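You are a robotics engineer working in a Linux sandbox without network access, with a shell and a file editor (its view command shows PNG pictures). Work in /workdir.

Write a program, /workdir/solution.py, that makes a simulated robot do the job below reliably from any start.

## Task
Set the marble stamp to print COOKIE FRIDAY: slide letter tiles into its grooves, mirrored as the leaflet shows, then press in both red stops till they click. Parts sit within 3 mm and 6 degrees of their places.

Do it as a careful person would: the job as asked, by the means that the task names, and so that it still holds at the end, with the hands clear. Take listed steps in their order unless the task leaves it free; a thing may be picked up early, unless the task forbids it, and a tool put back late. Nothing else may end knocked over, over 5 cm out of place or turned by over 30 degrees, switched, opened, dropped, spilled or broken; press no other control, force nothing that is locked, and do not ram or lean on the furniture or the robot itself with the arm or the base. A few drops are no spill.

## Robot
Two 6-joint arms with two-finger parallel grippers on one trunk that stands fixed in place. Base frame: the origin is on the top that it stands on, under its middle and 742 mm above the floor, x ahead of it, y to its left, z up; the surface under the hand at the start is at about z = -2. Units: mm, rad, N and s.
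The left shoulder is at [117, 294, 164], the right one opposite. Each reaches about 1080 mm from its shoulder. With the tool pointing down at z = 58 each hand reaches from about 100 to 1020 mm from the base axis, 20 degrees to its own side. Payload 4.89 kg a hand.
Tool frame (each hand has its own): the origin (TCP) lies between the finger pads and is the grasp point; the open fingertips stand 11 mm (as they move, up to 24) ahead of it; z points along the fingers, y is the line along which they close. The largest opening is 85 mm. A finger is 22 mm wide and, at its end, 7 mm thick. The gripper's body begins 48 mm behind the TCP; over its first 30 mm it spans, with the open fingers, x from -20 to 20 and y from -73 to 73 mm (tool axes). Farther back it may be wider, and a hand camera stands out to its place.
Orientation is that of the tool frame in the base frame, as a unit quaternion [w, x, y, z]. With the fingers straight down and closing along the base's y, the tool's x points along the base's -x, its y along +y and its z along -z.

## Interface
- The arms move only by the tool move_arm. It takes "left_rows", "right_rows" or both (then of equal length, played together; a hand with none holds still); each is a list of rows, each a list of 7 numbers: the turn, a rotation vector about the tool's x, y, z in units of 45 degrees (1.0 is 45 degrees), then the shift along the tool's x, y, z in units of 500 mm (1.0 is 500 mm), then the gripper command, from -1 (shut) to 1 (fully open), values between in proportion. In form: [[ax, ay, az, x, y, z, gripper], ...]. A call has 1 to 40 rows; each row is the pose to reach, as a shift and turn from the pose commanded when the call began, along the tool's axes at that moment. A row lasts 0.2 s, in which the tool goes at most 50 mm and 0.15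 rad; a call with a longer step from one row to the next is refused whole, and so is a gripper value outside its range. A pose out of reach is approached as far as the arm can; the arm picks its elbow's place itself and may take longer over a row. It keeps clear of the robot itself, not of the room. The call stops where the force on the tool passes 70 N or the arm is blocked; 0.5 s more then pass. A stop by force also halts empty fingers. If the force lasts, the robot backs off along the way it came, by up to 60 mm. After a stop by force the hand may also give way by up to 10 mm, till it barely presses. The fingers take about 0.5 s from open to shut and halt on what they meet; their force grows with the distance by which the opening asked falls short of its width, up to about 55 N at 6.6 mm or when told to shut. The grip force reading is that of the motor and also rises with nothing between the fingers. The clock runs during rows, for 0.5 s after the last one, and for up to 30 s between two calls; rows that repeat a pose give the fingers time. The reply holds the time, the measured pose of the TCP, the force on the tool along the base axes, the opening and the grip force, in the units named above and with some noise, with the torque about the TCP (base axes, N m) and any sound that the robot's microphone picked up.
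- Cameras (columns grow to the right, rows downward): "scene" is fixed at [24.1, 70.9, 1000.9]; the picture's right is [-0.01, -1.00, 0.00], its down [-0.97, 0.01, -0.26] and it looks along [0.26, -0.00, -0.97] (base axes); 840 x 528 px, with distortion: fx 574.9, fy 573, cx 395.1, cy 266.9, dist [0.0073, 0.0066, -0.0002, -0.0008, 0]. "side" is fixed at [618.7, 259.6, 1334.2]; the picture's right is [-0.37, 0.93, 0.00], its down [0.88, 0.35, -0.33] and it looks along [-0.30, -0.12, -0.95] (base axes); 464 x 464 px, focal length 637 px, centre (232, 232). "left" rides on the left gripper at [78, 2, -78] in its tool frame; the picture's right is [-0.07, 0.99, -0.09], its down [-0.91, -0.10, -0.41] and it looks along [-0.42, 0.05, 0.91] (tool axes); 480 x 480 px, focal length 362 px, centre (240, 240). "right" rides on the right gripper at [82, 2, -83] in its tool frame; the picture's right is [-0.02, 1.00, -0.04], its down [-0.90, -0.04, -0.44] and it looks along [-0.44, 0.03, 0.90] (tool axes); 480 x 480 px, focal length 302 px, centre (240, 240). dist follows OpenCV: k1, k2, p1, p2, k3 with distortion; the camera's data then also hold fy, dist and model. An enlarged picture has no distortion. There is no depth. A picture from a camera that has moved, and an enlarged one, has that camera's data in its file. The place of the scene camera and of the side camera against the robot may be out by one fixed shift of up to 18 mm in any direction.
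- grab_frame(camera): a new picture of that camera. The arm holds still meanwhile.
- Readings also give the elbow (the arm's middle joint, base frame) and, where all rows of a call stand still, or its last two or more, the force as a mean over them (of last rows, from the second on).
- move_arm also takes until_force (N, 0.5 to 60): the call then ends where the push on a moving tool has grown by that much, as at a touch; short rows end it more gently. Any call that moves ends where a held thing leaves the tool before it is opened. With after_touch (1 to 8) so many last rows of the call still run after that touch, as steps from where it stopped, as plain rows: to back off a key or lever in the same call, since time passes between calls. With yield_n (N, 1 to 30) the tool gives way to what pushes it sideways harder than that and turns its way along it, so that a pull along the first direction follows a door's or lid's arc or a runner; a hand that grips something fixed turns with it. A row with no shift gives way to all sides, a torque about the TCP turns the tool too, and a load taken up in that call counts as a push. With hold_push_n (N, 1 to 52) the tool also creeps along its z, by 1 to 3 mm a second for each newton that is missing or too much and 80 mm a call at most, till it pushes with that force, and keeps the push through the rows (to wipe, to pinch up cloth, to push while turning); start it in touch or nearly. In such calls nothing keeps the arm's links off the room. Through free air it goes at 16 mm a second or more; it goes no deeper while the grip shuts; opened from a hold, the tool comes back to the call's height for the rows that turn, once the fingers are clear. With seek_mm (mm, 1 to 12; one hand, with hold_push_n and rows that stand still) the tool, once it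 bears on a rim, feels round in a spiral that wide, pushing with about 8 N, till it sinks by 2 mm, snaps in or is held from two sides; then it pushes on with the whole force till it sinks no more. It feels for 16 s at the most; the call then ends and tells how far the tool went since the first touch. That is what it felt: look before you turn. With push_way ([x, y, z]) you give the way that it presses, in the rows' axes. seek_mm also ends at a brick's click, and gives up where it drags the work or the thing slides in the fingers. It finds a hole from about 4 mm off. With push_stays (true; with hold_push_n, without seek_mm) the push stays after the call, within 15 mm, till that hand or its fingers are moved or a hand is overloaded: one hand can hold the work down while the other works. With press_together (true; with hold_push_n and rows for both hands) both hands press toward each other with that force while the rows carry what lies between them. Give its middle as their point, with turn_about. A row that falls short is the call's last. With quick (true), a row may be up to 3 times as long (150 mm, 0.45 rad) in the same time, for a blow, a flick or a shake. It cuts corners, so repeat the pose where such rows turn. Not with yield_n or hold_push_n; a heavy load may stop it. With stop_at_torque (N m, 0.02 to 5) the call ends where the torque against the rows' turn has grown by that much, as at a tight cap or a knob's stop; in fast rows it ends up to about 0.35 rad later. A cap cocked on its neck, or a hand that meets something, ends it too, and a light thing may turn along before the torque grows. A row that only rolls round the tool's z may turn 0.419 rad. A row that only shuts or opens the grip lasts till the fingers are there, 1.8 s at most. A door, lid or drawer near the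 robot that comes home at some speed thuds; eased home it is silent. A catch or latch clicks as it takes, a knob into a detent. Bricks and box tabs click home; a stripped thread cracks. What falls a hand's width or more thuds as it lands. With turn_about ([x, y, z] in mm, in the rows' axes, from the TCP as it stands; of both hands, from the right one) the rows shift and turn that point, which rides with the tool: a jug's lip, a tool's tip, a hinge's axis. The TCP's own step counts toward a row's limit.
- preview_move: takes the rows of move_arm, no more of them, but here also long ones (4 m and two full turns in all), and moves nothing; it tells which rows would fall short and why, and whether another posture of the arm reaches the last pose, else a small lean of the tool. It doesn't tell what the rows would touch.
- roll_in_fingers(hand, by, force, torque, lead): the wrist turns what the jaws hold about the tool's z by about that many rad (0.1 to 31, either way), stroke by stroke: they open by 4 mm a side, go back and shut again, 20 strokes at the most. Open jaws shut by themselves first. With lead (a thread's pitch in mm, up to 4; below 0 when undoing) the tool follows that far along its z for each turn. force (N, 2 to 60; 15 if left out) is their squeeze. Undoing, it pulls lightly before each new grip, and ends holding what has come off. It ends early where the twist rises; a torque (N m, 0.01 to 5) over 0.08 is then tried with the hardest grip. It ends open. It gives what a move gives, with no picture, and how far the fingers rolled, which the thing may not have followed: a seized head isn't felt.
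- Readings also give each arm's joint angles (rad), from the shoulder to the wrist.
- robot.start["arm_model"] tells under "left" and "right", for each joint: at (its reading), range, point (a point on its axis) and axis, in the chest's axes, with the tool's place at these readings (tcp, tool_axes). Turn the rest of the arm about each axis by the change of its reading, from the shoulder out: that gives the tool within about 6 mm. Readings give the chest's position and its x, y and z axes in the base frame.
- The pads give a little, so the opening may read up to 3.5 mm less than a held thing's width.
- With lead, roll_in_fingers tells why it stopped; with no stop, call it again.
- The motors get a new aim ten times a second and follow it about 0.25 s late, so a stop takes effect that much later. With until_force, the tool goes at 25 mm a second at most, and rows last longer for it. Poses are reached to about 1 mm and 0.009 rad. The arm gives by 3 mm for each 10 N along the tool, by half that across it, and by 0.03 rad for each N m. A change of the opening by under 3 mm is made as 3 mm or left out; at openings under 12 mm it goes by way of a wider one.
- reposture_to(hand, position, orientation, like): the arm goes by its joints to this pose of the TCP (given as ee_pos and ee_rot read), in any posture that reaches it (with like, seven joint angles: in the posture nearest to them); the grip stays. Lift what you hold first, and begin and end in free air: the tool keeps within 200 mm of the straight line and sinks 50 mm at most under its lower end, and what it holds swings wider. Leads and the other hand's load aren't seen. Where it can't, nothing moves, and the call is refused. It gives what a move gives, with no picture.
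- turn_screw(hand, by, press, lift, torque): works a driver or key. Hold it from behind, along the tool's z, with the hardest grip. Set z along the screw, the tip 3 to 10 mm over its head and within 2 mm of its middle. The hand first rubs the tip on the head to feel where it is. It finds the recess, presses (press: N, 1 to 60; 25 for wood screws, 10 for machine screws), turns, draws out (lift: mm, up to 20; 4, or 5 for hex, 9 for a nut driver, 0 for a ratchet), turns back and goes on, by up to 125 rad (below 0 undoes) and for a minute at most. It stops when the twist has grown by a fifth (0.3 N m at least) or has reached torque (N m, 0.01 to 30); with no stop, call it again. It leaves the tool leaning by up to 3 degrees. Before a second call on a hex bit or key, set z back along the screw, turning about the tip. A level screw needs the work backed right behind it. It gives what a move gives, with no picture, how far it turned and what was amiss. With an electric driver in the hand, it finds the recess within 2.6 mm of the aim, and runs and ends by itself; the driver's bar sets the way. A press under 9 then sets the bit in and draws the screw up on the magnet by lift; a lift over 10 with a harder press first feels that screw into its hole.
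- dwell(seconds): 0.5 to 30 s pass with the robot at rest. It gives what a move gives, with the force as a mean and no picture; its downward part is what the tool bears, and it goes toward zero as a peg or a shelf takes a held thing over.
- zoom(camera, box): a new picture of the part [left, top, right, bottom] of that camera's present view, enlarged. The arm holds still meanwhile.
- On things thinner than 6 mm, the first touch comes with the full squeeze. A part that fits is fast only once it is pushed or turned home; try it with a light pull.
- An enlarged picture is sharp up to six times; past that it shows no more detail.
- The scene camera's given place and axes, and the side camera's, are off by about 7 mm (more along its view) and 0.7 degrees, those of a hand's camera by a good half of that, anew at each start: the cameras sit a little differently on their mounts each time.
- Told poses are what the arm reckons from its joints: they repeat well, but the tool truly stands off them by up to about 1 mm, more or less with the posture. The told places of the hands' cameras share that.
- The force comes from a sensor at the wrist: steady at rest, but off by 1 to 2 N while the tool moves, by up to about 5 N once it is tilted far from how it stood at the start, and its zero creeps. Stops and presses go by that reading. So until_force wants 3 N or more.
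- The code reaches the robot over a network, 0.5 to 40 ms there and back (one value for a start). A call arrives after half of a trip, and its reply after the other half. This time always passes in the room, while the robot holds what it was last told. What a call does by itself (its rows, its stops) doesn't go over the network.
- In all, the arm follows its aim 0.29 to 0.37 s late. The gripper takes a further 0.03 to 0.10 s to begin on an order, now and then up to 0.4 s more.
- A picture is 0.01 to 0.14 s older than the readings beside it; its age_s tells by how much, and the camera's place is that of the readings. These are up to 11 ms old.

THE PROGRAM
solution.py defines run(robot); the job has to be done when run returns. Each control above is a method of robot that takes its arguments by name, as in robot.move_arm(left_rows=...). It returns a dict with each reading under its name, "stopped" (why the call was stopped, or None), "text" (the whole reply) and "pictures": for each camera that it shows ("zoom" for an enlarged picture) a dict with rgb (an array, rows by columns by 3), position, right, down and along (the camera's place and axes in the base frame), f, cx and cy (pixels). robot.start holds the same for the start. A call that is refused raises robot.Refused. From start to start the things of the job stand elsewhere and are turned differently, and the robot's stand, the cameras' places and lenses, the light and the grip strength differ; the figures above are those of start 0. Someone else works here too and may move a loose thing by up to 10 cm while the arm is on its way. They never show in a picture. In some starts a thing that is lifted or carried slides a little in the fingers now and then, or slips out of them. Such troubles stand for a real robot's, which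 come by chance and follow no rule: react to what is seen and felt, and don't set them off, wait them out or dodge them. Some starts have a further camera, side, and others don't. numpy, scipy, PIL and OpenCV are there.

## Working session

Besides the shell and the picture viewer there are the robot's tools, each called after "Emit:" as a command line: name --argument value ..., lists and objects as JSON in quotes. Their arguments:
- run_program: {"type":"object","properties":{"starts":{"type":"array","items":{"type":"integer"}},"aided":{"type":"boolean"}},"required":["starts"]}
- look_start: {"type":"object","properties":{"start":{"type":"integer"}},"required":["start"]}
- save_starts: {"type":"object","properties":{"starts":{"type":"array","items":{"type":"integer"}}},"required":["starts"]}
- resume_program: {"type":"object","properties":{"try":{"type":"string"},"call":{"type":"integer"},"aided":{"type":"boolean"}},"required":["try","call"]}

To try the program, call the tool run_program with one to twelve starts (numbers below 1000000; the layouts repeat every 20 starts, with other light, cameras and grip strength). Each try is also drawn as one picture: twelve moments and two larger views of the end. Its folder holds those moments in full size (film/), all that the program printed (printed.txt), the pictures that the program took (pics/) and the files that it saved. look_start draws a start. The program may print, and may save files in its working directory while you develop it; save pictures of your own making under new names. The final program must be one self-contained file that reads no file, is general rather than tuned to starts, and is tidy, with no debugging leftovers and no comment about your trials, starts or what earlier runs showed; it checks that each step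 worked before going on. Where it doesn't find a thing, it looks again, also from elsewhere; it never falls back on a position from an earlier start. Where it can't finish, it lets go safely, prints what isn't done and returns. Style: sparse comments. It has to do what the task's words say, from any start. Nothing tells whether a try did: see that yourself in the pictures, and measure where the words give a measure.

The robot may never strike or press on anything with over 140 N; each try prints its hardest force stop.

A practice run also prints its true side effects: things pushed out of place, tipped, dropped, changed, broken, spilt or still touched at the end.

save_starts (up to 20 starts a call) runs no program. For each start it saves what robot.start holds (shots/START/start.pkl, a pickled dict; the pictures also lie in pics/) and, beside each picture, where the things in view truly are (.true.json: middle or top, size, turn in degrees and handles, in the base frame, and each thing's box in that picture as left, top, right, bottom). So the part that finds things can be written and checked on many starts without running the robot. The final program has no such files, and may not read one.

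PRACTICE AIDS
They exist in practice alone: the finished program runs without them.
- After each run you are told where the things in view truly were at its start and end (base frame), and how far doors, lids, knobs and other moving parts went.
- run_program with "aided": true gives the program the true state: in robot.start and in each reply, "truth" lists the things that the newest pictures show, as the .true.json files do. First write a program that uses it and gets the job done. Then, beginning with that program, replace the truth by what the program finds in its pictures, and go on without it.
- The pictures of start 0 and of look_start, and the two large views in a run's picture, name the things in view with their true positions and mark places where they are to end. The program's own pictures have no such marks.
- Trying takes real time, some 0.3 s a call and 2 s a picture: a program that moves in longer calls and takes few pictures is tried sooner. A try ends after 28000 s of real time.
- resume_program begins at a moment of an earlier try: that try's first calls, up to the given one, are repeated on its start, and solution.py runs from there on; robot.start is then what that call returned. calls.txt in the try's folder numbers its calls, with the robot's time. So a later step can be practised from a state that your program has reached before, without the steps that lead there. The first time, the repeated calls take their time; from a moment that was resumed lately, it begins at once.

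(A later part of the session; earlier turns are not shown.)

```bash
cd /workdir; ls -R runs | head -60; cat runs/002_start9/calls.txt; cat > m.py <<'E'
import sys,cv2,numpy as np
def montage(files,out,cols=2,scale=1.0,label=True):
    ims=[cv2.imread(f) if isinstance(f,str) else f for f in files]
    ims=[cv2.resize(i,None,fx=scale,fy=scale,interpolation=cv2.INTER_AREA if scale<1 else cv2.INTER_CUBIC) for i in ims]
    h=max(i.shape[0] for i in ims); w=max(i.shape[1] for i in ims)
    rows=(len(ims)+cols-1)//cols
    M=np.zeros((rows*h,cols*w,3),np.uint8)
    for k,i in enumerate(ims):
        if i.ndim==2: i=cv2.cvtColor(i,cv2.COLOR_GRAY2BGR)
        i=i.copy()
        if label and isinstance(files[k],str): cv2.putText(i,files[k].split('/')[-1],(5,15),0,0.5,(0,255,255),1)
        M[k//cols*h:k//cols*h+i.shape[0],k%cols*w:k%cols*w+i.shape[1]]=i
    cv2.imwrite(out,M)
if __name__=='__main__':
    montage(sys.argv[4:],sys.argv[1],int(sys.argv[2]),float(sys.argv[3]))
E
python3 m.py v/a.png 2 1 $(ls runs/002_start9/pics/*zoom*.png | sed -n 2,5p); python3 m.py v/b.png 2 1 $(ls runs/002_start9/pics/*zoom*.png | sed -n '1p;6,8p')
```

```text
runs:
002_start9

runs/002_start9:
calls.txt
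film
film.png
pics
printed.txt
solution.py

runs/002_start9/film:
00_0s.png
01_0s.png
02_0s.png
03_0s.png
04_0s.png
05_0s.png
06_0s.png
07_0s.png
08_0s.png
09_0s.png
10_0s.png
11_0s.png

runs/002_start9/pics:
000_left.json
000_left.png
000_right.json
000_right.png
000_scene.json
000_scene.png
000_side.json
000_side.png
001_zoom.json
001_zoom.png
002_zoom.json
002_zoom.png
003_zoom.json
003_zoom.png
004_zoom.json
004_zoom.png
005_zoom.json
005_zoom.png
006_zoom.json
006_zoom.png
007_zoom.json
007_zoom.png
008_zoom.json
008_zoom.png
1 0.1 s zoom
2 0.1 s zoom
3 0.2 s zoom
4 0.2 s zoom
5 0.3 s zoom
6 0.3 s zoom
7 0.4 s zoom
8 0.4 s zoom
```

View /workdir/v/a.png

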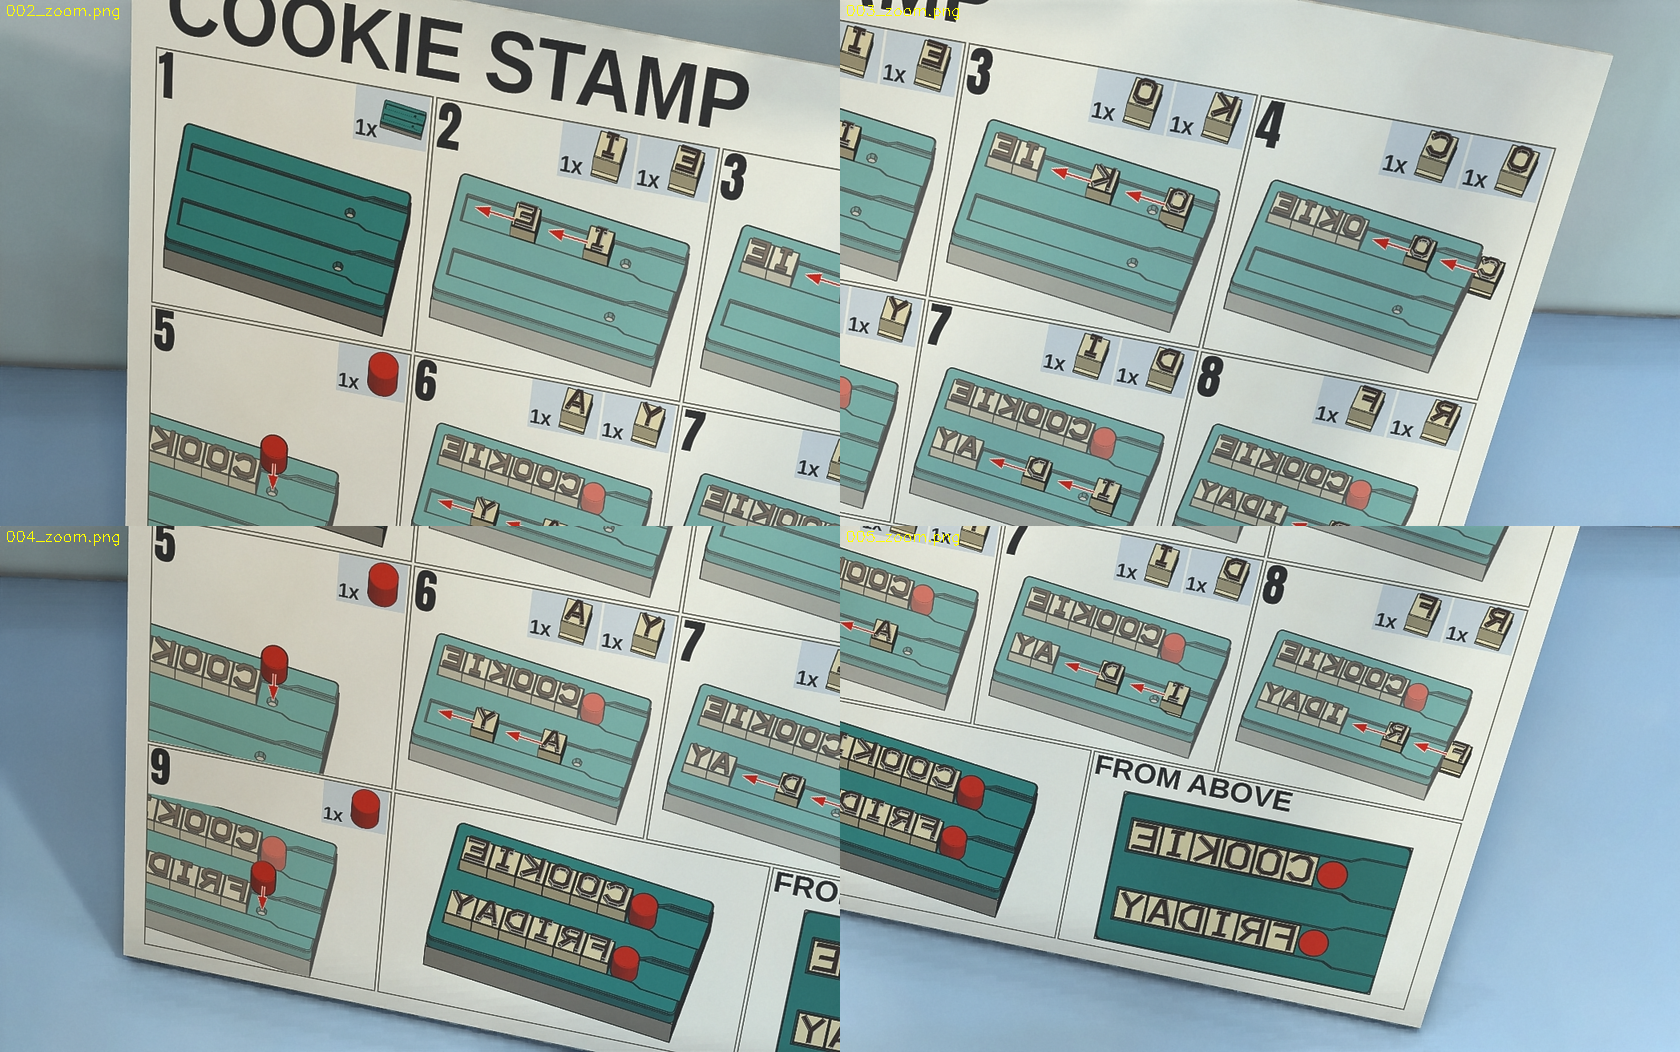

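View /workdir/v/b.png

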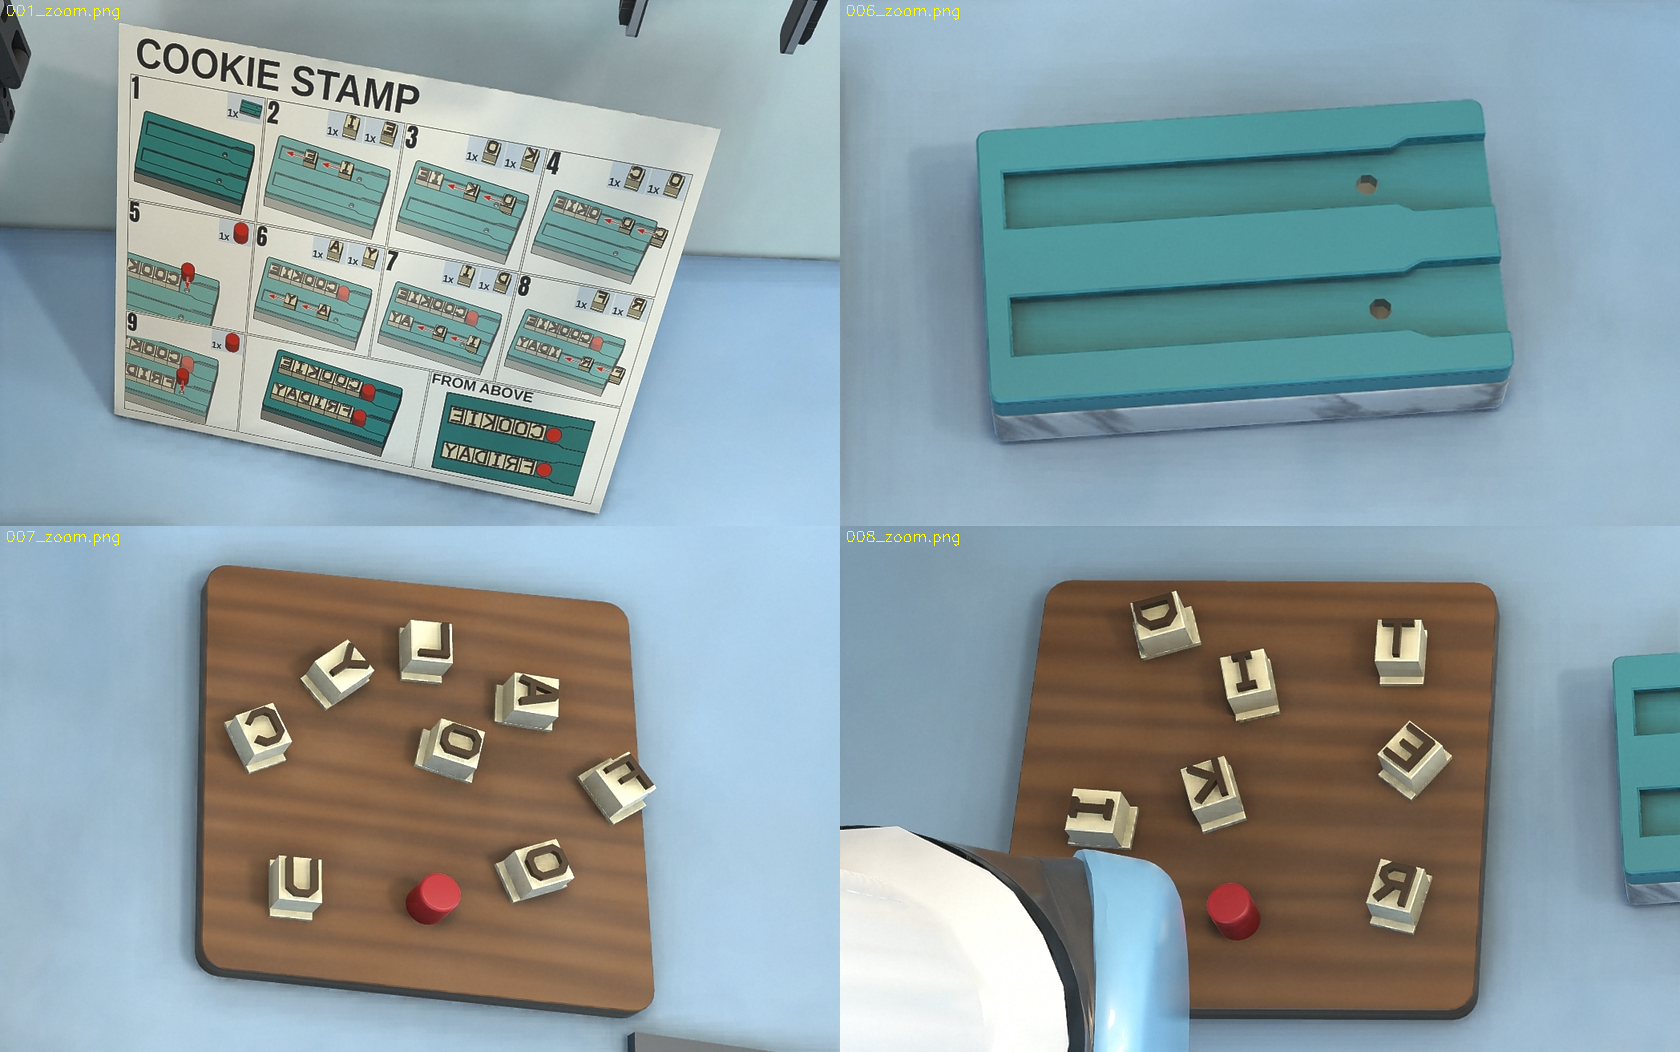

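```bash
cd /workdir; mkdir -p dev; cat > dev/base0.py <<'E'
import numpy as np, cv2, pickle
from scipy.spatial.transform import Rotation as Rot

DOWN = np.diag([-1.0, 1.0, -1.0])
def rz(a): return Rot.from_rotvec([0, 0, a]).as_matrix()
def down(yaw, pitch=0.0): return rz(yaw) @ DOWN @ Rot.from_rotvec([0, pitch, 0]).as_matrix()
LOG=[]
class Hand:
    def __init__(s, robot, name, st):
        s.robot, s.name, s.st = robot, name, st
        s.g = 1.0
        s.cp, s.cR = s.p, s.R
    @property
    def p(s): return np.array(s.st[s.name + '_ee_pos'], float)
    @property
    def R(s):
        w, x, y, z = s.st[s.name + '_ee_rot']; return Rot.from_quat([x, y, z, w]).as_matrix()
    def rows(s, p, R, step=45, turn=0.14):
        d = s.cR.T @ (np.array(p) - s.cp); r = Rot.from_matrix(s.cR.T @ R).as_rotvec()
        n = int(max(1, np.ceil(np.linalg.norm(d) / step), np.ceil(np.linalg.norm(r) / turn)))
        return [[*(r * k / n / (np.pi / 4)), *(d * k / n / 500), s.g] for k in range(1, n + 1)]
    def go(s, p=None, R=None, w=None, step=45, hold=0, say=True, **kw):
        p = s.cp if p is None else np.array(p, float); R = s.cR if R is None else R
        if w is not None: s.g = float(np.clip(w / 42.5 - 1, -1, 1))
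        rows = s.rows(p, R, step); rows += [rows[-1]] * hold
        r = s.robot.move_arm(**{s.name + '_rows': [[float(x) for x in q] for q in rows]}, **kw)
        s.st.update(r)
        if r['stopped']: s.cp, s.cR = s.p, R
        else: s.cp, s.cR = p, R
        if say: print(s.name, 't', r['clock'], 'to', p.round(1), 'err', (s.p - p).round(2), Rot.from_matrix(s.R @ R.T).as_rotvec().round(4), 'F', r[s.name + '_contact_force'], 'w', r[s.name + '_width'], r[s.name + '_finger_force'], r['stopped'], list(r.get('pictures',{})))
        return r
    def pic(s, box=None, tag=''):
        r = s.robot.grab_frame(camera=s.name) if box is None else s.robot.zoom(camera=s.name, box=[int(b) for b in box])
        p = r['pictures'][s.name if box is None else 'zoom']
        LOG.append(dict(pic=p, hand=s.name, p=s.p, R=s.R, w=s.st[s.name+'_width'], tag=tag, truth=r.get('truth'), box=box, q=s.st[s.name+'_joint angles']))
        return p
    def mount(s):
        c = s.robot.start['pictures'][s.name]; st = s.robot.start
        w, x, y, z = st[s.name + '_ee_rot']; R = Rot.from_quat([x, y, z, w]).as_matrix()
        return R.T @ (c['position'] - st[s.name + '_ee_pos']), R.T @ np.array([c['right'], c['down'], c['along']]).T, c['f']
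    def at(s, X, half, tag=''):
        t, C, f = s.mount()
        q = (s.R @ C).T @ (np.array(X) - s.p - s.R @ t)
        u = 240 + f * q[:2] / q[2]; h = min(240,max(40, f * half / q[2]))
        u = np.clip(u, h, 480 - h)
        return s.pic([u[0] - h, u[1] - h, u[0] + h, u[1] + h], tag)
def save(): pickle.dump(LOG, open('log.pkl', 'wb'))
E
cat dev/base0.py > solution.py; cat >> solution.py <<'E'
def run(robot):
    st = dict(robot.start)
    L, R = Hand(robot, 'left', st), Hand(robot, 'right', st)
    S = np.array([341, 56, 34.]); a = np.radians(-5)
    ex = rz(a) @ [0, -1, 0]; ey = rz(a) @ [1, 0, 0]
    r = R.go([558, -52, 330]); print(r['text'])
    R.go([340, 0, 300])
    R.go(S + [0, 0, 110], down(a), hold=2); R.pic(tag='stamp'); R.at(S, 90, 'stamp')
    R.go(S + [0, 0, 110], down(a + np.pi / 2), hold=2); R.at(S, 90, 'stamp')
    R.go(S + ex * 60 + [0, 0, 50], hold=2); R.pic(tag='stamp'); R.at(S + ex * 60, 45, 'stamp'); R.at(S + ex * 60 + ey * 20, 22, 'stamp')
    R.go(S + ex * 120 + [0, 0, 25], down(a + np.pi / 2, -0.6), hold=2);  R.pic(tag='stamp'); R.at(S + ex * 72 + ey * 20, 20, 'stamp')
    R.go(S + [0, 0, 110], down(a), hold=0)
    R.go(S + [0, 0, 110], down(a - np.pi / 2), hold=2); R.at(S, 90, 'stamp')
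    R.go(S + ex * 60 + [0, 0, 50], hold=2); R.pic(tag='stamp'); R.at(S + ex * 60, 45, 'stamp'); R.at(S + ex * 60 + ey * 20, 22, 'stamp')
    R.go(w=30, hold=3); R.pic(tag='fing')
    R.go(w=0, hold=3); R.pic(tag='fing')
    R.go([300, -130, 90], down(-np.pi/2), w=60, hold=2); R.pic(tag='tile')
    R.at([308, -139, 21], 18, 'tile'); R.at([266, -146, 21], 18, 'tile')
    for tgt, yaw in (([157, -238, 40], 0), ([157, -238, 40], 1.5), ([157, -238, 40], 3), ([216, -272, 40], 0), ([216, -272, 40], -1.5), ([216, -272, 40], 1.5)):
        try:
            r = robot.preview_move(right_rows=[[float(x) for x in q] for q in R.rows(tgt, down(yaw), 100, 0.5)])
            print(tgt, yaw, r)
        except robot.Refused as e: print('refused', e)
    save()
E
```

```text
(no output)
```

Emit:
run_program --starts '[0]' --aided true

```text
start 0: the program ran to its end; ended at 25 s after 35 calls; force stops 0; side effects: none; picture: runs/003_start0/film.png
truly, at the start (base frame, mm): letter e tile middle [330.0, 310.0, 21.0], turned -54.0 degrees; letter i tile middle [157.0, -238.0, 21.0], turned -11.0 degrees; letter k tile middle [276.0, 277.0, 21.0], turned -33.0 degrees; letter o tile middle [292.0, 324.0, 21.0], turned -6.0 degrees; letter o tile middle [223.0, 278.0, 21.0], turned 172.0 degrees; letter c tile middle [280.0, -274.0, 21.0], turned 71.0 degrees; letter y tile middle [308.0, -139.0, 21.0], turned -47.0 degrees; letter a tile middle [266.0, -146.0, 21.0], turned 105.0 degrees; letter d tile middle [366.0, 335.0, 21.0], turned 178.0 degrees; letter i tile middle [216.0, -272.0, 21.0], turned 104.0 degrees; letter r tile middle [291.0, 368.0, 21.0], turned -44.0 degrees; letter f tile middle [244.0, -216.0, 21.0], turned -131.0 degrees; red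 stop middle [241.0, 318.0, 18.0], turned -83.0 degrees; red stop middle [189.0, -195.0, 18.0], turned -103.0 degrees; cookie stamp leaflet middle [592.0, 115.0, 124.0], turned -108.0 degrees; tumbler middle [454.0, -179.0, 44.0], turned 32.0 degrees
truly, at the end (base frame, mm): letter e tile middle [330.0, 310.0, 21.0], turned -54.0 degrees; letter i tile middle [157.0, -238.0, 21.0], turned -11.0 degrees; letter k tile middle [276.0, 277.0, 21.0], turned -33.0 degrees; letter o tile middle [292.0, 324.0, 21.0], turned -6.0 degrees; letter o tile middle [223.0, 278.0, 21.0], turned 172.0 degrees; letter c tile middle [280.0, -274.0, 21.0], turned 71.0 degrees; letter y tile middle [308.0, -139.0, 21.0], turned -47.0 degrees; letter a tile middle [266.0, -146.0, 21.0], turned 105.0 degrees; letter d tile middle [366.0, 335.0, 21.0], turned 178.0 degrees; letter i tile middle [216.0, -272.0, 21.0], turned 104.0 degrees; letter r tile middle [291.0, 368.0, 21.0], turned -44.0 degrees; letter f tile middle [244.0, -216.0, 21.0], turned -131.0 degrees; red stop middle [241.0, 318.0, 18.0], turned -83.0 degrees; red stop middle [189.0, -195.0, 18.0], turned -103.0 degrees; letter l tile middle [295.0, -212.0, 21.0], turned -99.0 degrees; letter u tile middle [197.0, -142.0, 21.0], turned -99.0 degrees
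d would fall short': "row 7 (row 7: the arm would meet the robot's body; short by 20.0 mm and 0.349 rad; no clear posture reaches the last pose from here; it does with the tool turned by [-0.017, -0.262, 0.0] rad about the base axes)", 'truth': [{'name': 'letter e tile', 'centre': [330.0, 310.0, 21.0], 'size': [17.0, 23.0, 20.0], 'yaw': -54.0, 'tilt': 0, 'foot_top_z': [11.0, 31.0]}, {'name': 'letter i tile', 'centre': [157.0, -238.0, 21.0], 'size': [17.0, 23.0, 20.0], 'yaw': -11.0, 'tilt': 0, 'foot_top_z': [11.0, 31.0]}, {'name': 'letter k tile', 'centre': [276.0, 277.0, 21.0], 'size': [17.0, 23.0, 20.0], 'yaw': -33.0, 'tilt': 0, 'foot_top_z': [11.0, 31.0]}, {'name': 'letter o tile', 'centre': [292.0, 324.0, 21.0], 'size': [17.0, 23.0, 20.0], 'yaw': -6.0, 'tilt': 0, 'foot_top_z': [11.0, 31.0]}, {'name': 'letter o tile', 'centre': [223.0, 278.0, 21.0], 'size': [17.0, 23.0, 20.0], 'yaw': 172.0, 'tilt': 0, 'foot_top_z': [11.0, 31.0]}, {'name': 'letter c tile', 'centre': [280.0, -274.0, 21.0], 'size': [17.0, 23.0, 20.0], 'yaw': 71.0, 'tilt': 0, 'foot_top_z': [11.0, 31.0]}, {'name': 'letter y tile', 'centre': [308.0, -139.0, 21.0], 'size': [17.0, 23.0, 20.0], 'yaw': -47.0, 'tilt': 0, 'foot_top_z': [11.0, 31.0]}, {'name': 'letter a tile', 'centre': [266.0, -146.0, 21.0], 'size': [17.0, 23.0, 20.0], 'yaw': 105.0, 'tilt': 0, 'foot_top_z': [11.0, 31.0]}, {'name': 'letter d tile', 'centre': [366.0, 335.0, 21.0], 'size': [17.0, 23.0, 20.0], 'yaw': 178.0, 'tilt': 0, 'foot_top_z': [11.0, 31.0]}, {'name': 'letter i tile', 'centre': [216.0, -272.0, 21.0], 'size': [17.0, 23.0, 20.0], 'yaw': 104.0, 'tilt': 0, 'foot_top_z': [11.0, 31.0]}, {'name': 'letter r tile', 'centre': [291.0, 368.0, 21.0], 'size': [17.0, 23.0, 20.0], 'yaw': -44.0, 'tilt': 0, 'foot_top_z': [11.0, 31.0]}, {'name': 'letter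 f tile', 'centre': [244.0, -216.0, 21.0], 'size': [17.0, 23.0, 20.0], 'yaw': -131.0, 'tilt': 0, 'foot_top_z': [11.0, 31.0]}, {'name': 'red stop', 'centre': [241.0, 318.0, 18.0], 'size': [16.0, 16.0, 23.0], 'yaw': -83.0, 'tilt': 0, 'foot_top_z': [7.0, 29.0]}, {'name': 'red stop', 'centre': [189.0, -195.0, 18.0], 'size': [16.0, 16.0, 23.0], 'yaw': -103.0, 'tilt': 0, 'foot_top_z': [7.0, 29.0]}, {'name': 'letter l tile', 'centre': [295.0, -212.0, 21.0], 'size': [17.0, 23.0, 20.0], 'yaw': -99.0, 'tilt': 0, 'foot_top_z': [11.0, 31.0]}, {'name': 'letter u tile', 'centre': [197.0, -142.0, 21.0], 'size': [17.0, 23.0, 20.0], 'yaw': -99.0, 'tilt': 0, 'foot_top_z': [11.0, 31.0]}], 'pictures': {}}
```

```bash
cd /workdir; ls runs/003_start0; cut -c1-330 runs/003_start0/printed.txt | sed "s/'truth'.*//"; python3 m.py v/a.png 4 1 $(ls runs/003_start0/pics/*.png | grep -v 000_ | head -12); ls runs/003_start0/pics/*.png | xargs -n1 basename | tr '\n' ' '
```

```text
calls.txt
film
film.png
log.pkl
pics
printed.txt
solution.py
right t 1.1 to [558. -52. 330.] err [-0.4 -0.2  0.2] [0. 0. 0.] F [-0.2, -0.1, -0.4] w 85.3 0.0 None []
clock: 1.1
left_ee_pos: [449.1, 447.4, 331.0]
left_ee_rot: [0.0, 0.0, 1.0, 0.0]
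left_contact_force: [0.3, 0.1, -0.2]
left_moment: [-0.02, 0.03, -0.01]
left_width: 85.3
left_finger_force: 0.0
left_joint angles: [-0.422, -0.3, 0.0, 1.864, 1.564, 1.569, -0.422]
left_elbow: [-52.0, 361.9, 569.9]
right_ee_pos: [557.6, -52.2, 330.2]
right_ee_rot: [0.0, 0.0, 1.0, 0.001]
right_contact_force: [-0.2, -0.1, -0.4]
right_moment: [0.01, -0.01, -0.02]
right_width: 85.3
right_finger_force: 0.0
right_joint angles: [0.417, 0.265, 0.0, 1.311, 1.578, 1.569, 0.417]
right_elbow: [159.2, -368.1, 574.0]
right joints allow a turn about the tool's z of: [2.618, -3.491]
chest position: [-0.1, -0.1, 163.9]
chest axes: [[1.0, 0.0, 0.0], [0.0, 1.0, 0.0], [0.0, 0.0, 1.0]]
right t 3.0 to [340.   0. 300.] err [-0.4 -0.5  0.2] [ 0.    -0.002 -0.   ] F [0.7, 0.2, -0.5] w 85.3 0.1 None []
right t 4.9 to [341.  56. 144.] err [-0.4 -0.2  0. ] [-0.0002 -0.004   0.0032] F [0.3, 0.1, 0.2] w 85.3 0.1 None []
right t 8.4 to [341.  56. 144.] err [-0.4 -0.1 -0.1] [ 0.0043  0.0012 -0.0033] F [0.1, -0.1, 0.3] w 85.3 0.0 None []
right t 9.9 to [335.8  -3.8  84. ] err [-0.17  0.37  0.1 ] [ 0.0043  0.0012 -0.0033] F [-0.2, 0.3, 0.3] w 85.3 0.1 None []
right t 12.0 to [330.5 -63.5  59. ] err [ 0.16  0.34 -0.1 ] [-0.0021  0.0009 -0.0014] F [0.7, 0.1, -0.8] w 85.3 0.3 None []
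right t 15.1 to [341.  56. 144.] err [-0.3  0.3  0.3] [-0.0062 -0.0037 -0.0028] F [-0.5, -0.6, -0.6] w 85.3 0.0 None []
right t 18.6 to [341.  56. 144.] err [-0.1  0.2 -0.1] [0.    0.    0.001] F [-0.1, -0.2, -0.6] w 85.3 0.1 None []
right t 20.1 to [335.8  -3.8  84. ] err [ 0.23 -0.13  0.5 ] [0.    0.    0.001] F [-0.6, 0.1, -0.3] w 85.3 0.0 None []
right t 22.0 to [335.8  -3.8  84. ] err [ 0.13 -0.03  0.5 ] [0.    0.    0.001] F [-0.4, 0.1, -0.3] w 29.6 0.1 None []
right t 23.7 to [335.8  -3.8  84. ] err [ 0.13 -0.03  0.5 ] [0.    0.    0.001] F [-0.4, 0.1, -0.4] w 0.0 43.9 None []
right t 25.4 to [ 300. -130.   90.] err [0.2 0.  0.1] [-0.0028 -0.     -0.    ] F [0.6, 0.5, -0.1] w 60.0 0.0 None []
[157, -238, 40] 0 {'stopped': None, 'text': "right hand would fall short: row 4 (row 4: the arm would meet the robot's body; short by 28.0 mm and 0.244 rad; no clear posture reaches the last pose from here; it does with the tool turned by [-0.262, 0.0, 0.0] rad about the base axes)", 'right hand would fall short': "row 4 (row 4:
[157, -238, 40] 1.5 {'stopped': None, 'text': "right hand would fall short: row 7 (row 7: the arm would meet the robot's body; short by 28.0 mm and 0.471 rad; no clear posture reaches the last pose from here; it does with the tool turned by [-0.017, -0.262, 0.0] rad about the base axes)", 'right hand would fall short': "row 7 (r
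[157, -238, 40] 3 {'stopped': None, 'text': 'right hand would fall short: row 3, 4 (row 3: joint 6 at its end (1 is at the shoulder); short by 26.0 mm and 0.244 rad; no clear posture reaches the last pose from here; it does with the tool turned by [-0.035, -0.262, 0.0] rad about the base axes)', 'right hand would fall short': 'r
[216, -272, 40] 0 {'stopped': None, 'text': "right hand would fall short: row 4 (row 4: the arm would meet the robot's body; short by 20.0 mm and 0.192 rad; no clear posture reaches the last pose from here; it does with the tool turned by [-0.262, 0.0, 0.0] rad about the base axes)", 'right hand would fall short': "row 4 (row 4:
[216, -272, 40] -1.5 {'stopped': None, 'text': "right hand would fall short: row 2 (row 2: the arm would meet the robot's body; short by 20.0 mm and 0.0 rad; no clear posture reaches the last pose from here; it does with the tool turned by [-0.017, 0.262, 0.0] rad about the base axes)", 'right hand would fall short': "row 2 (row
[216, -272, 40] 1.5 {'stopped': None, 'text': "right hand would fall short: row 7 (row 7: the arm would meet the robot's body; short by 20.0 mm and 0.349 rad; no clear posture reaches the last pose from here; it does with the tool turned by [-0.017, -0.262, 0.0] rad about the base axes)", 'right hand would fall short': "row 7 (r
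000_left.png 000_right.png 000_scene.png 000_side.png 004_right.png 005_zoom.png 008_zoom.png 010_right.png 011_zoom.png 012_zoom.png 014_right.png 015_zoom.png 019_zoom.png 021_right.png 022_zoom.png 023_zoom.png 026_right.png 028_right.png 030_right.png 031_zoom.png 032_zoom.png 
```

View /workdir/v/a.png

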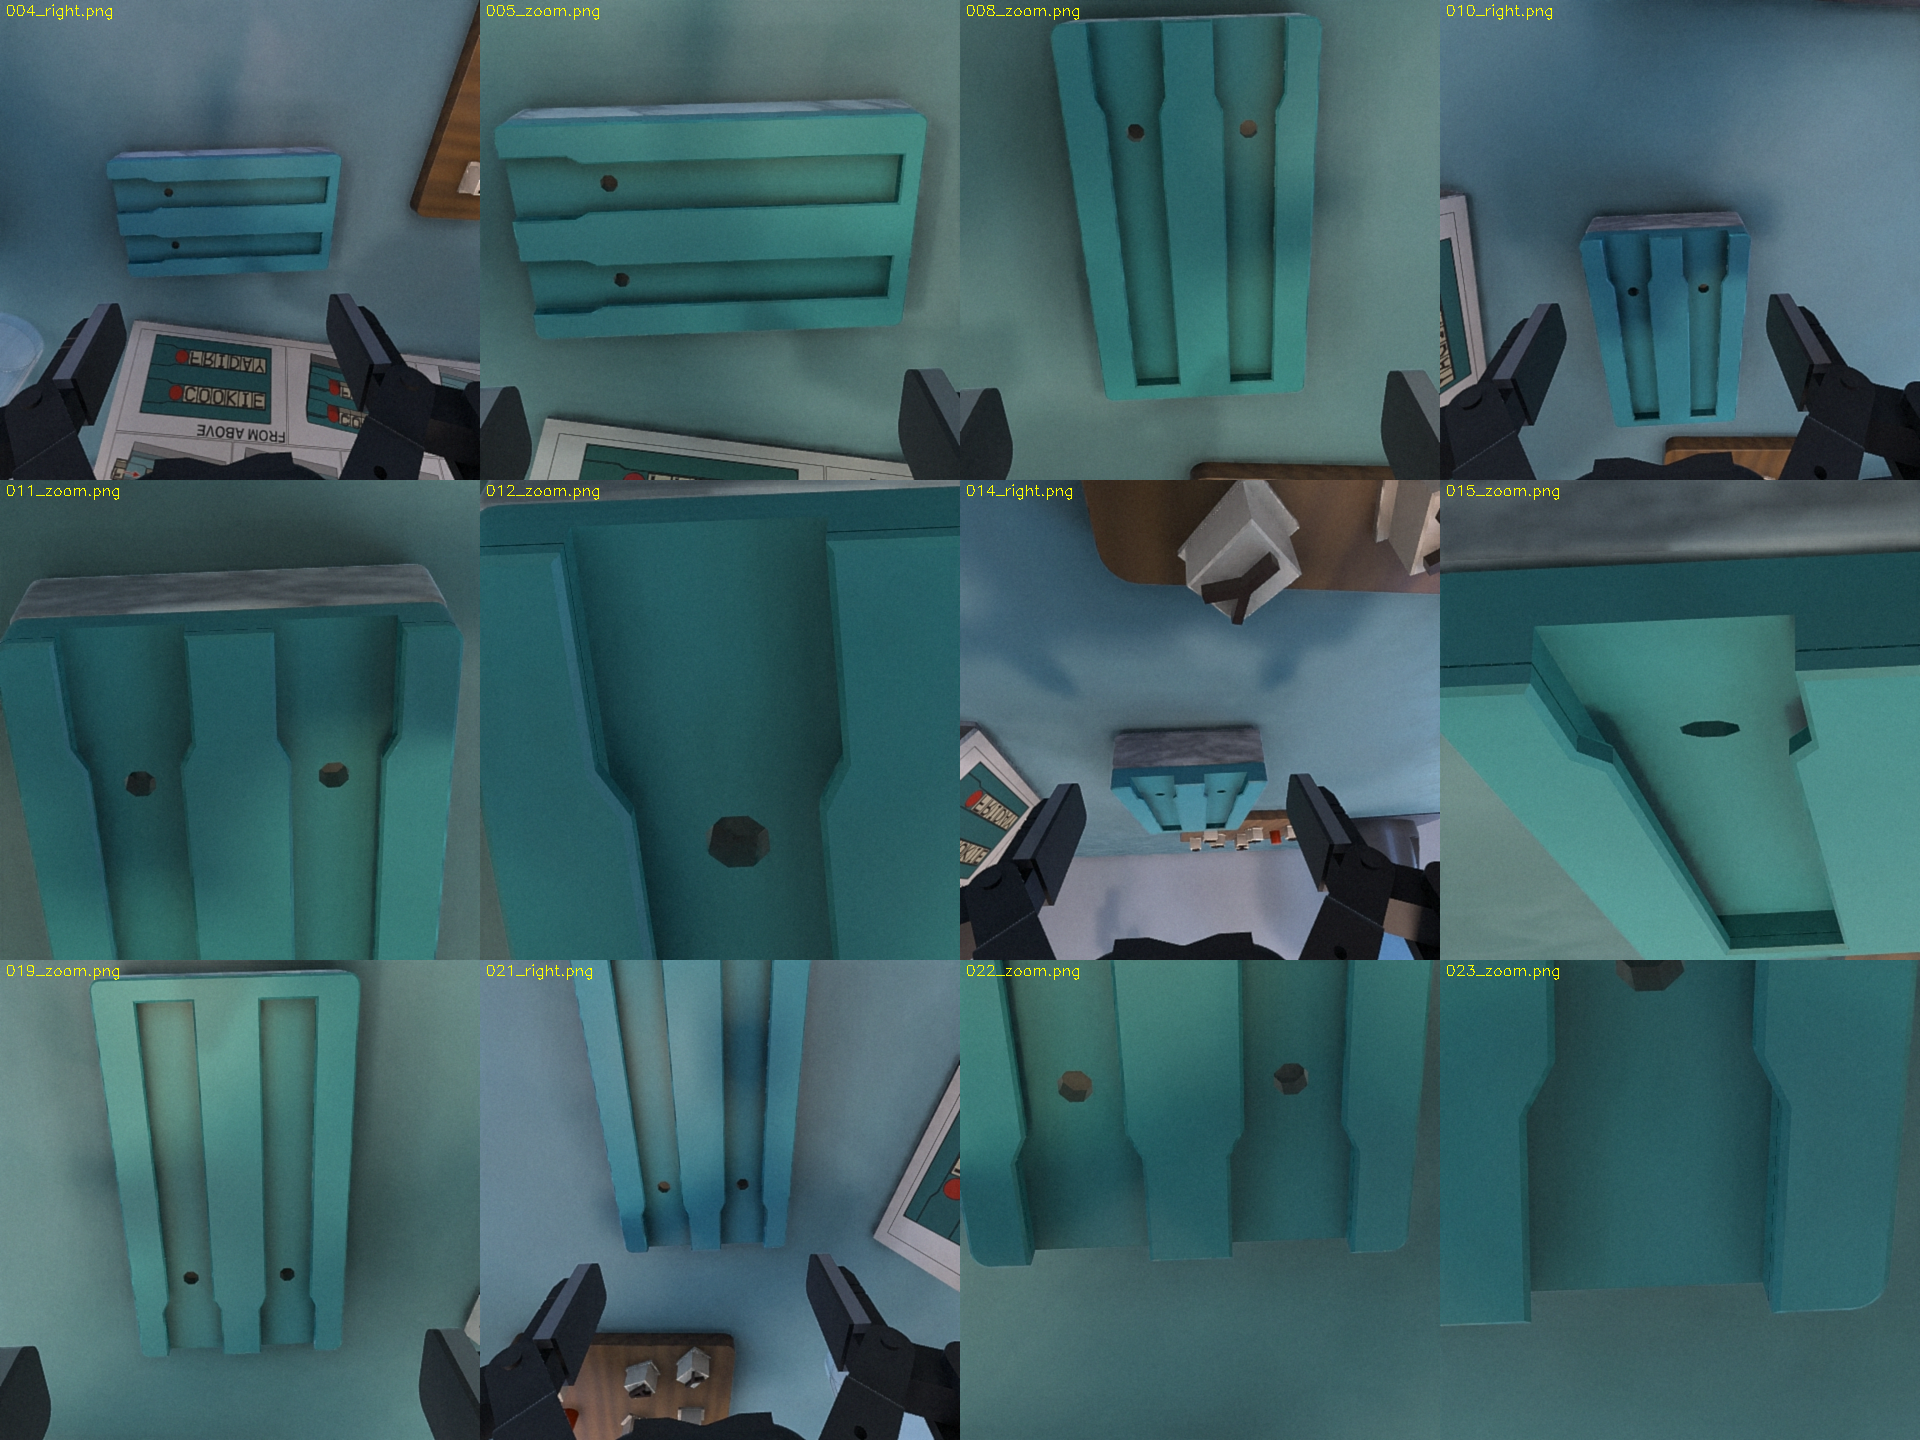

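```bash
cd /workdir; python3 m.py v/a.png 3 1 $(ls runs/003_start0/pics/*.png | grep -v 000_ | tail -5)
```

```text
(no output)
```

View /workdir/v/a.png

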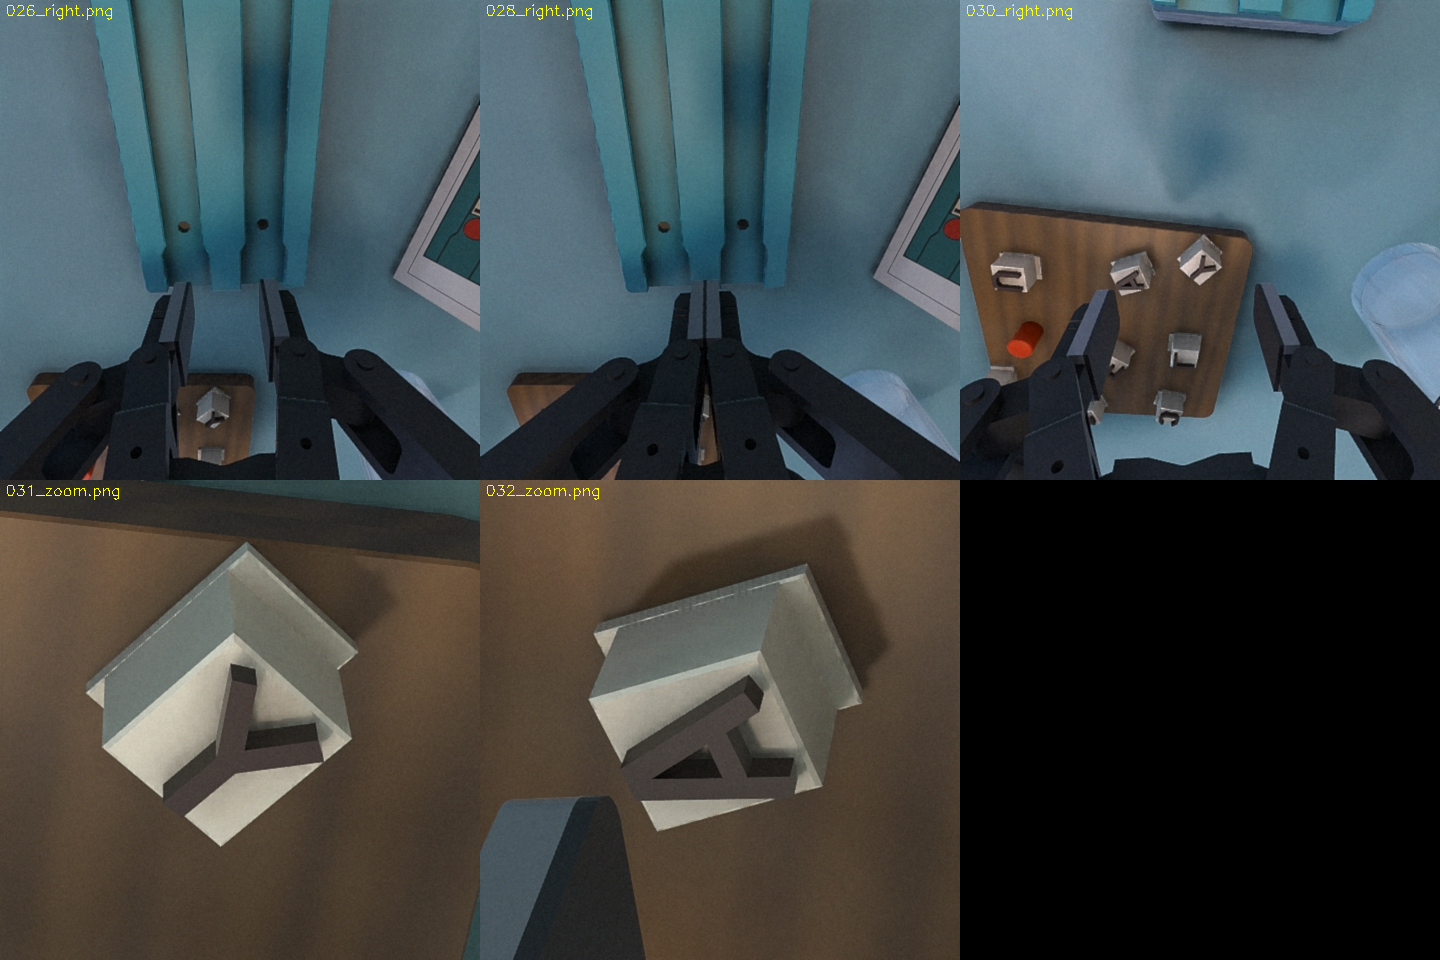

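```bash
cd /workdir; python3 -c "
import pickle,json,numpy as np
for i in range(20):
    try: t=json.load(open(f'shots/{i}/pics/000_scene.true.json'))['things']
    except: continue
    P=np.array([x['centre'][:2] for x in t if 'tile' in x['name'] or 'stop' in x['name']])
    out=[]
    for sg in (1,-1):
        Q=P[P[:,1]*sg>0]; d=np.linalg.norm(Q-[60,420*sg],axis=1); e=np.linalg.norm(Q-[60,-420*sg],axis=1)
        out.append((Q[d.argmin()].tolist(),np.sort(d).round().astype(int).tolist(),int(e.max())))
    print(i,out)
"; python3 m.py v/a.png 5 0.75 $(for i in 1 2 3 4 5 6 7 8 9 10 11 12 13 14 16; do echo shots/$i/pics/000_side.png; done)
```

```text
0 [([241.0, 318.0], [208, 216, 237, 251, 259, 292, 318], 821), ([157.0, -238.0], [206, 215, 259, 264, 275, 343, 375], 728)]
1 [([255.0, 234.0], [269, 294, 295, 322, 329, 334, 361], 788), ([262.0, -303.0], [233, 254, 276, 300, 339, 352, 363], 794)]
2 [([260.0, 243.0], [267, 269, 297, 299, 332, 351, 402], 773), ([226.0, -350.0], [180, 194, 216, 237, 253, 312, 340], 790)]
3 [([235.0, 278.0], [225, 228, 263, 273, 290, 308, 325], 829), ([101.0, -271.0], [155, 164, 204, 209, 228, 288, 305], 732)]
4 [([192.0, 288.0], [187, 208, 211, 215, 247, 253, 269, 304], 791), ([156.0, -262.0], [185, 203, 242, 244, 252, 335, 343], 727)]
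5 [([200.0, 236.0], [231, 239, 262, 270, 299, 322, 365], 751), ([307.0, -378.0], [251, 268, 292, 334, 349, 388, 410], 835)]
6 [([296.0, 312.0], [260, 271, 298, 317, 332, 359, 361, 382], 827), ([155.0, -285.0], [165, 209, 237, 239, 250, 305, 332], 742)]
7 [([306.0, 224.0], [315, 334, 338, 367, 400, 414, 414, 442], 764), ([264.0, -374.0], [209, 246, 290, 306, 331, 333, 391], 847)]
8 [([254.0, 305.0], [226, 230, 258, 275, 300, 305, 322], 790), ([248.0, -353.0], [200, 207, 251, 263, 299, 305, 340], 802)]
9 [([212.0, 315.0], [185, 205, 223, 259, 262, 262, 290, 313], 767), ([216.0, -280.0], [210, 223, 227, 267, 269, 318, 320], 758)]
10 [([298.0, 308.0], [263, 276, 302, 307, 346, 354, 373], 782), ([282.0, -364.0], [229, 275, 292, 315, 352, 353, 386], 886)]
11 [([215.0, 365.0], [164, 181, 208, 212, 241, 241, 258], 800), ([139.0, -268.0], [171, 178, 216, 225, 240, 289, 333], 729)]
12 [([212.0, 333.0], [175, 185, 210, 228, 246, 251, 263], 796), ([323.0, -330.0], [278, 280, 327, 334, 348, 389, 405, 413], 794)]
13 [([193.0, 366.0], [144, 164, 176, 201, 220, 224, 253], 913), ([305.0, -184.0], [340, 344, 382, 401, 439, 468, 473], 654)]
14 [([235.0, 277.0], [226, 235, 275, 292, 294, 322, 331], 744), ([308.0, -340.0], [261, 287, 310, 316, 349, 379, 395], 812)]
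16 [([230.0, 397.0], [172, 176, 204, 222, 237, 243, 264], 850), ([260.0, -260.0], [256, 278, 295, 320, 332, 352, 379], 741)]
17 [([219.0, 373.0], [166, 181, 194, 208, 249, 250, 253], 827), ([293.0, -285.0], [269, 294, 307, 320, 355, 401, 444], 771)]
18 [([252.0, 350.0], [204, 207, 254, 257, 257, 305, 309], 810), ([233.0, -269.0], [230, 297, 305, 340, 347, 371, 383, 440], 732)]
19 [([234.0, 208.0], [274, 282, 298, 306, 346, 356, 360], 776), ([265.0, -350.0], [217, 231, 256, 281, 303, 329, 349], 796)]
```

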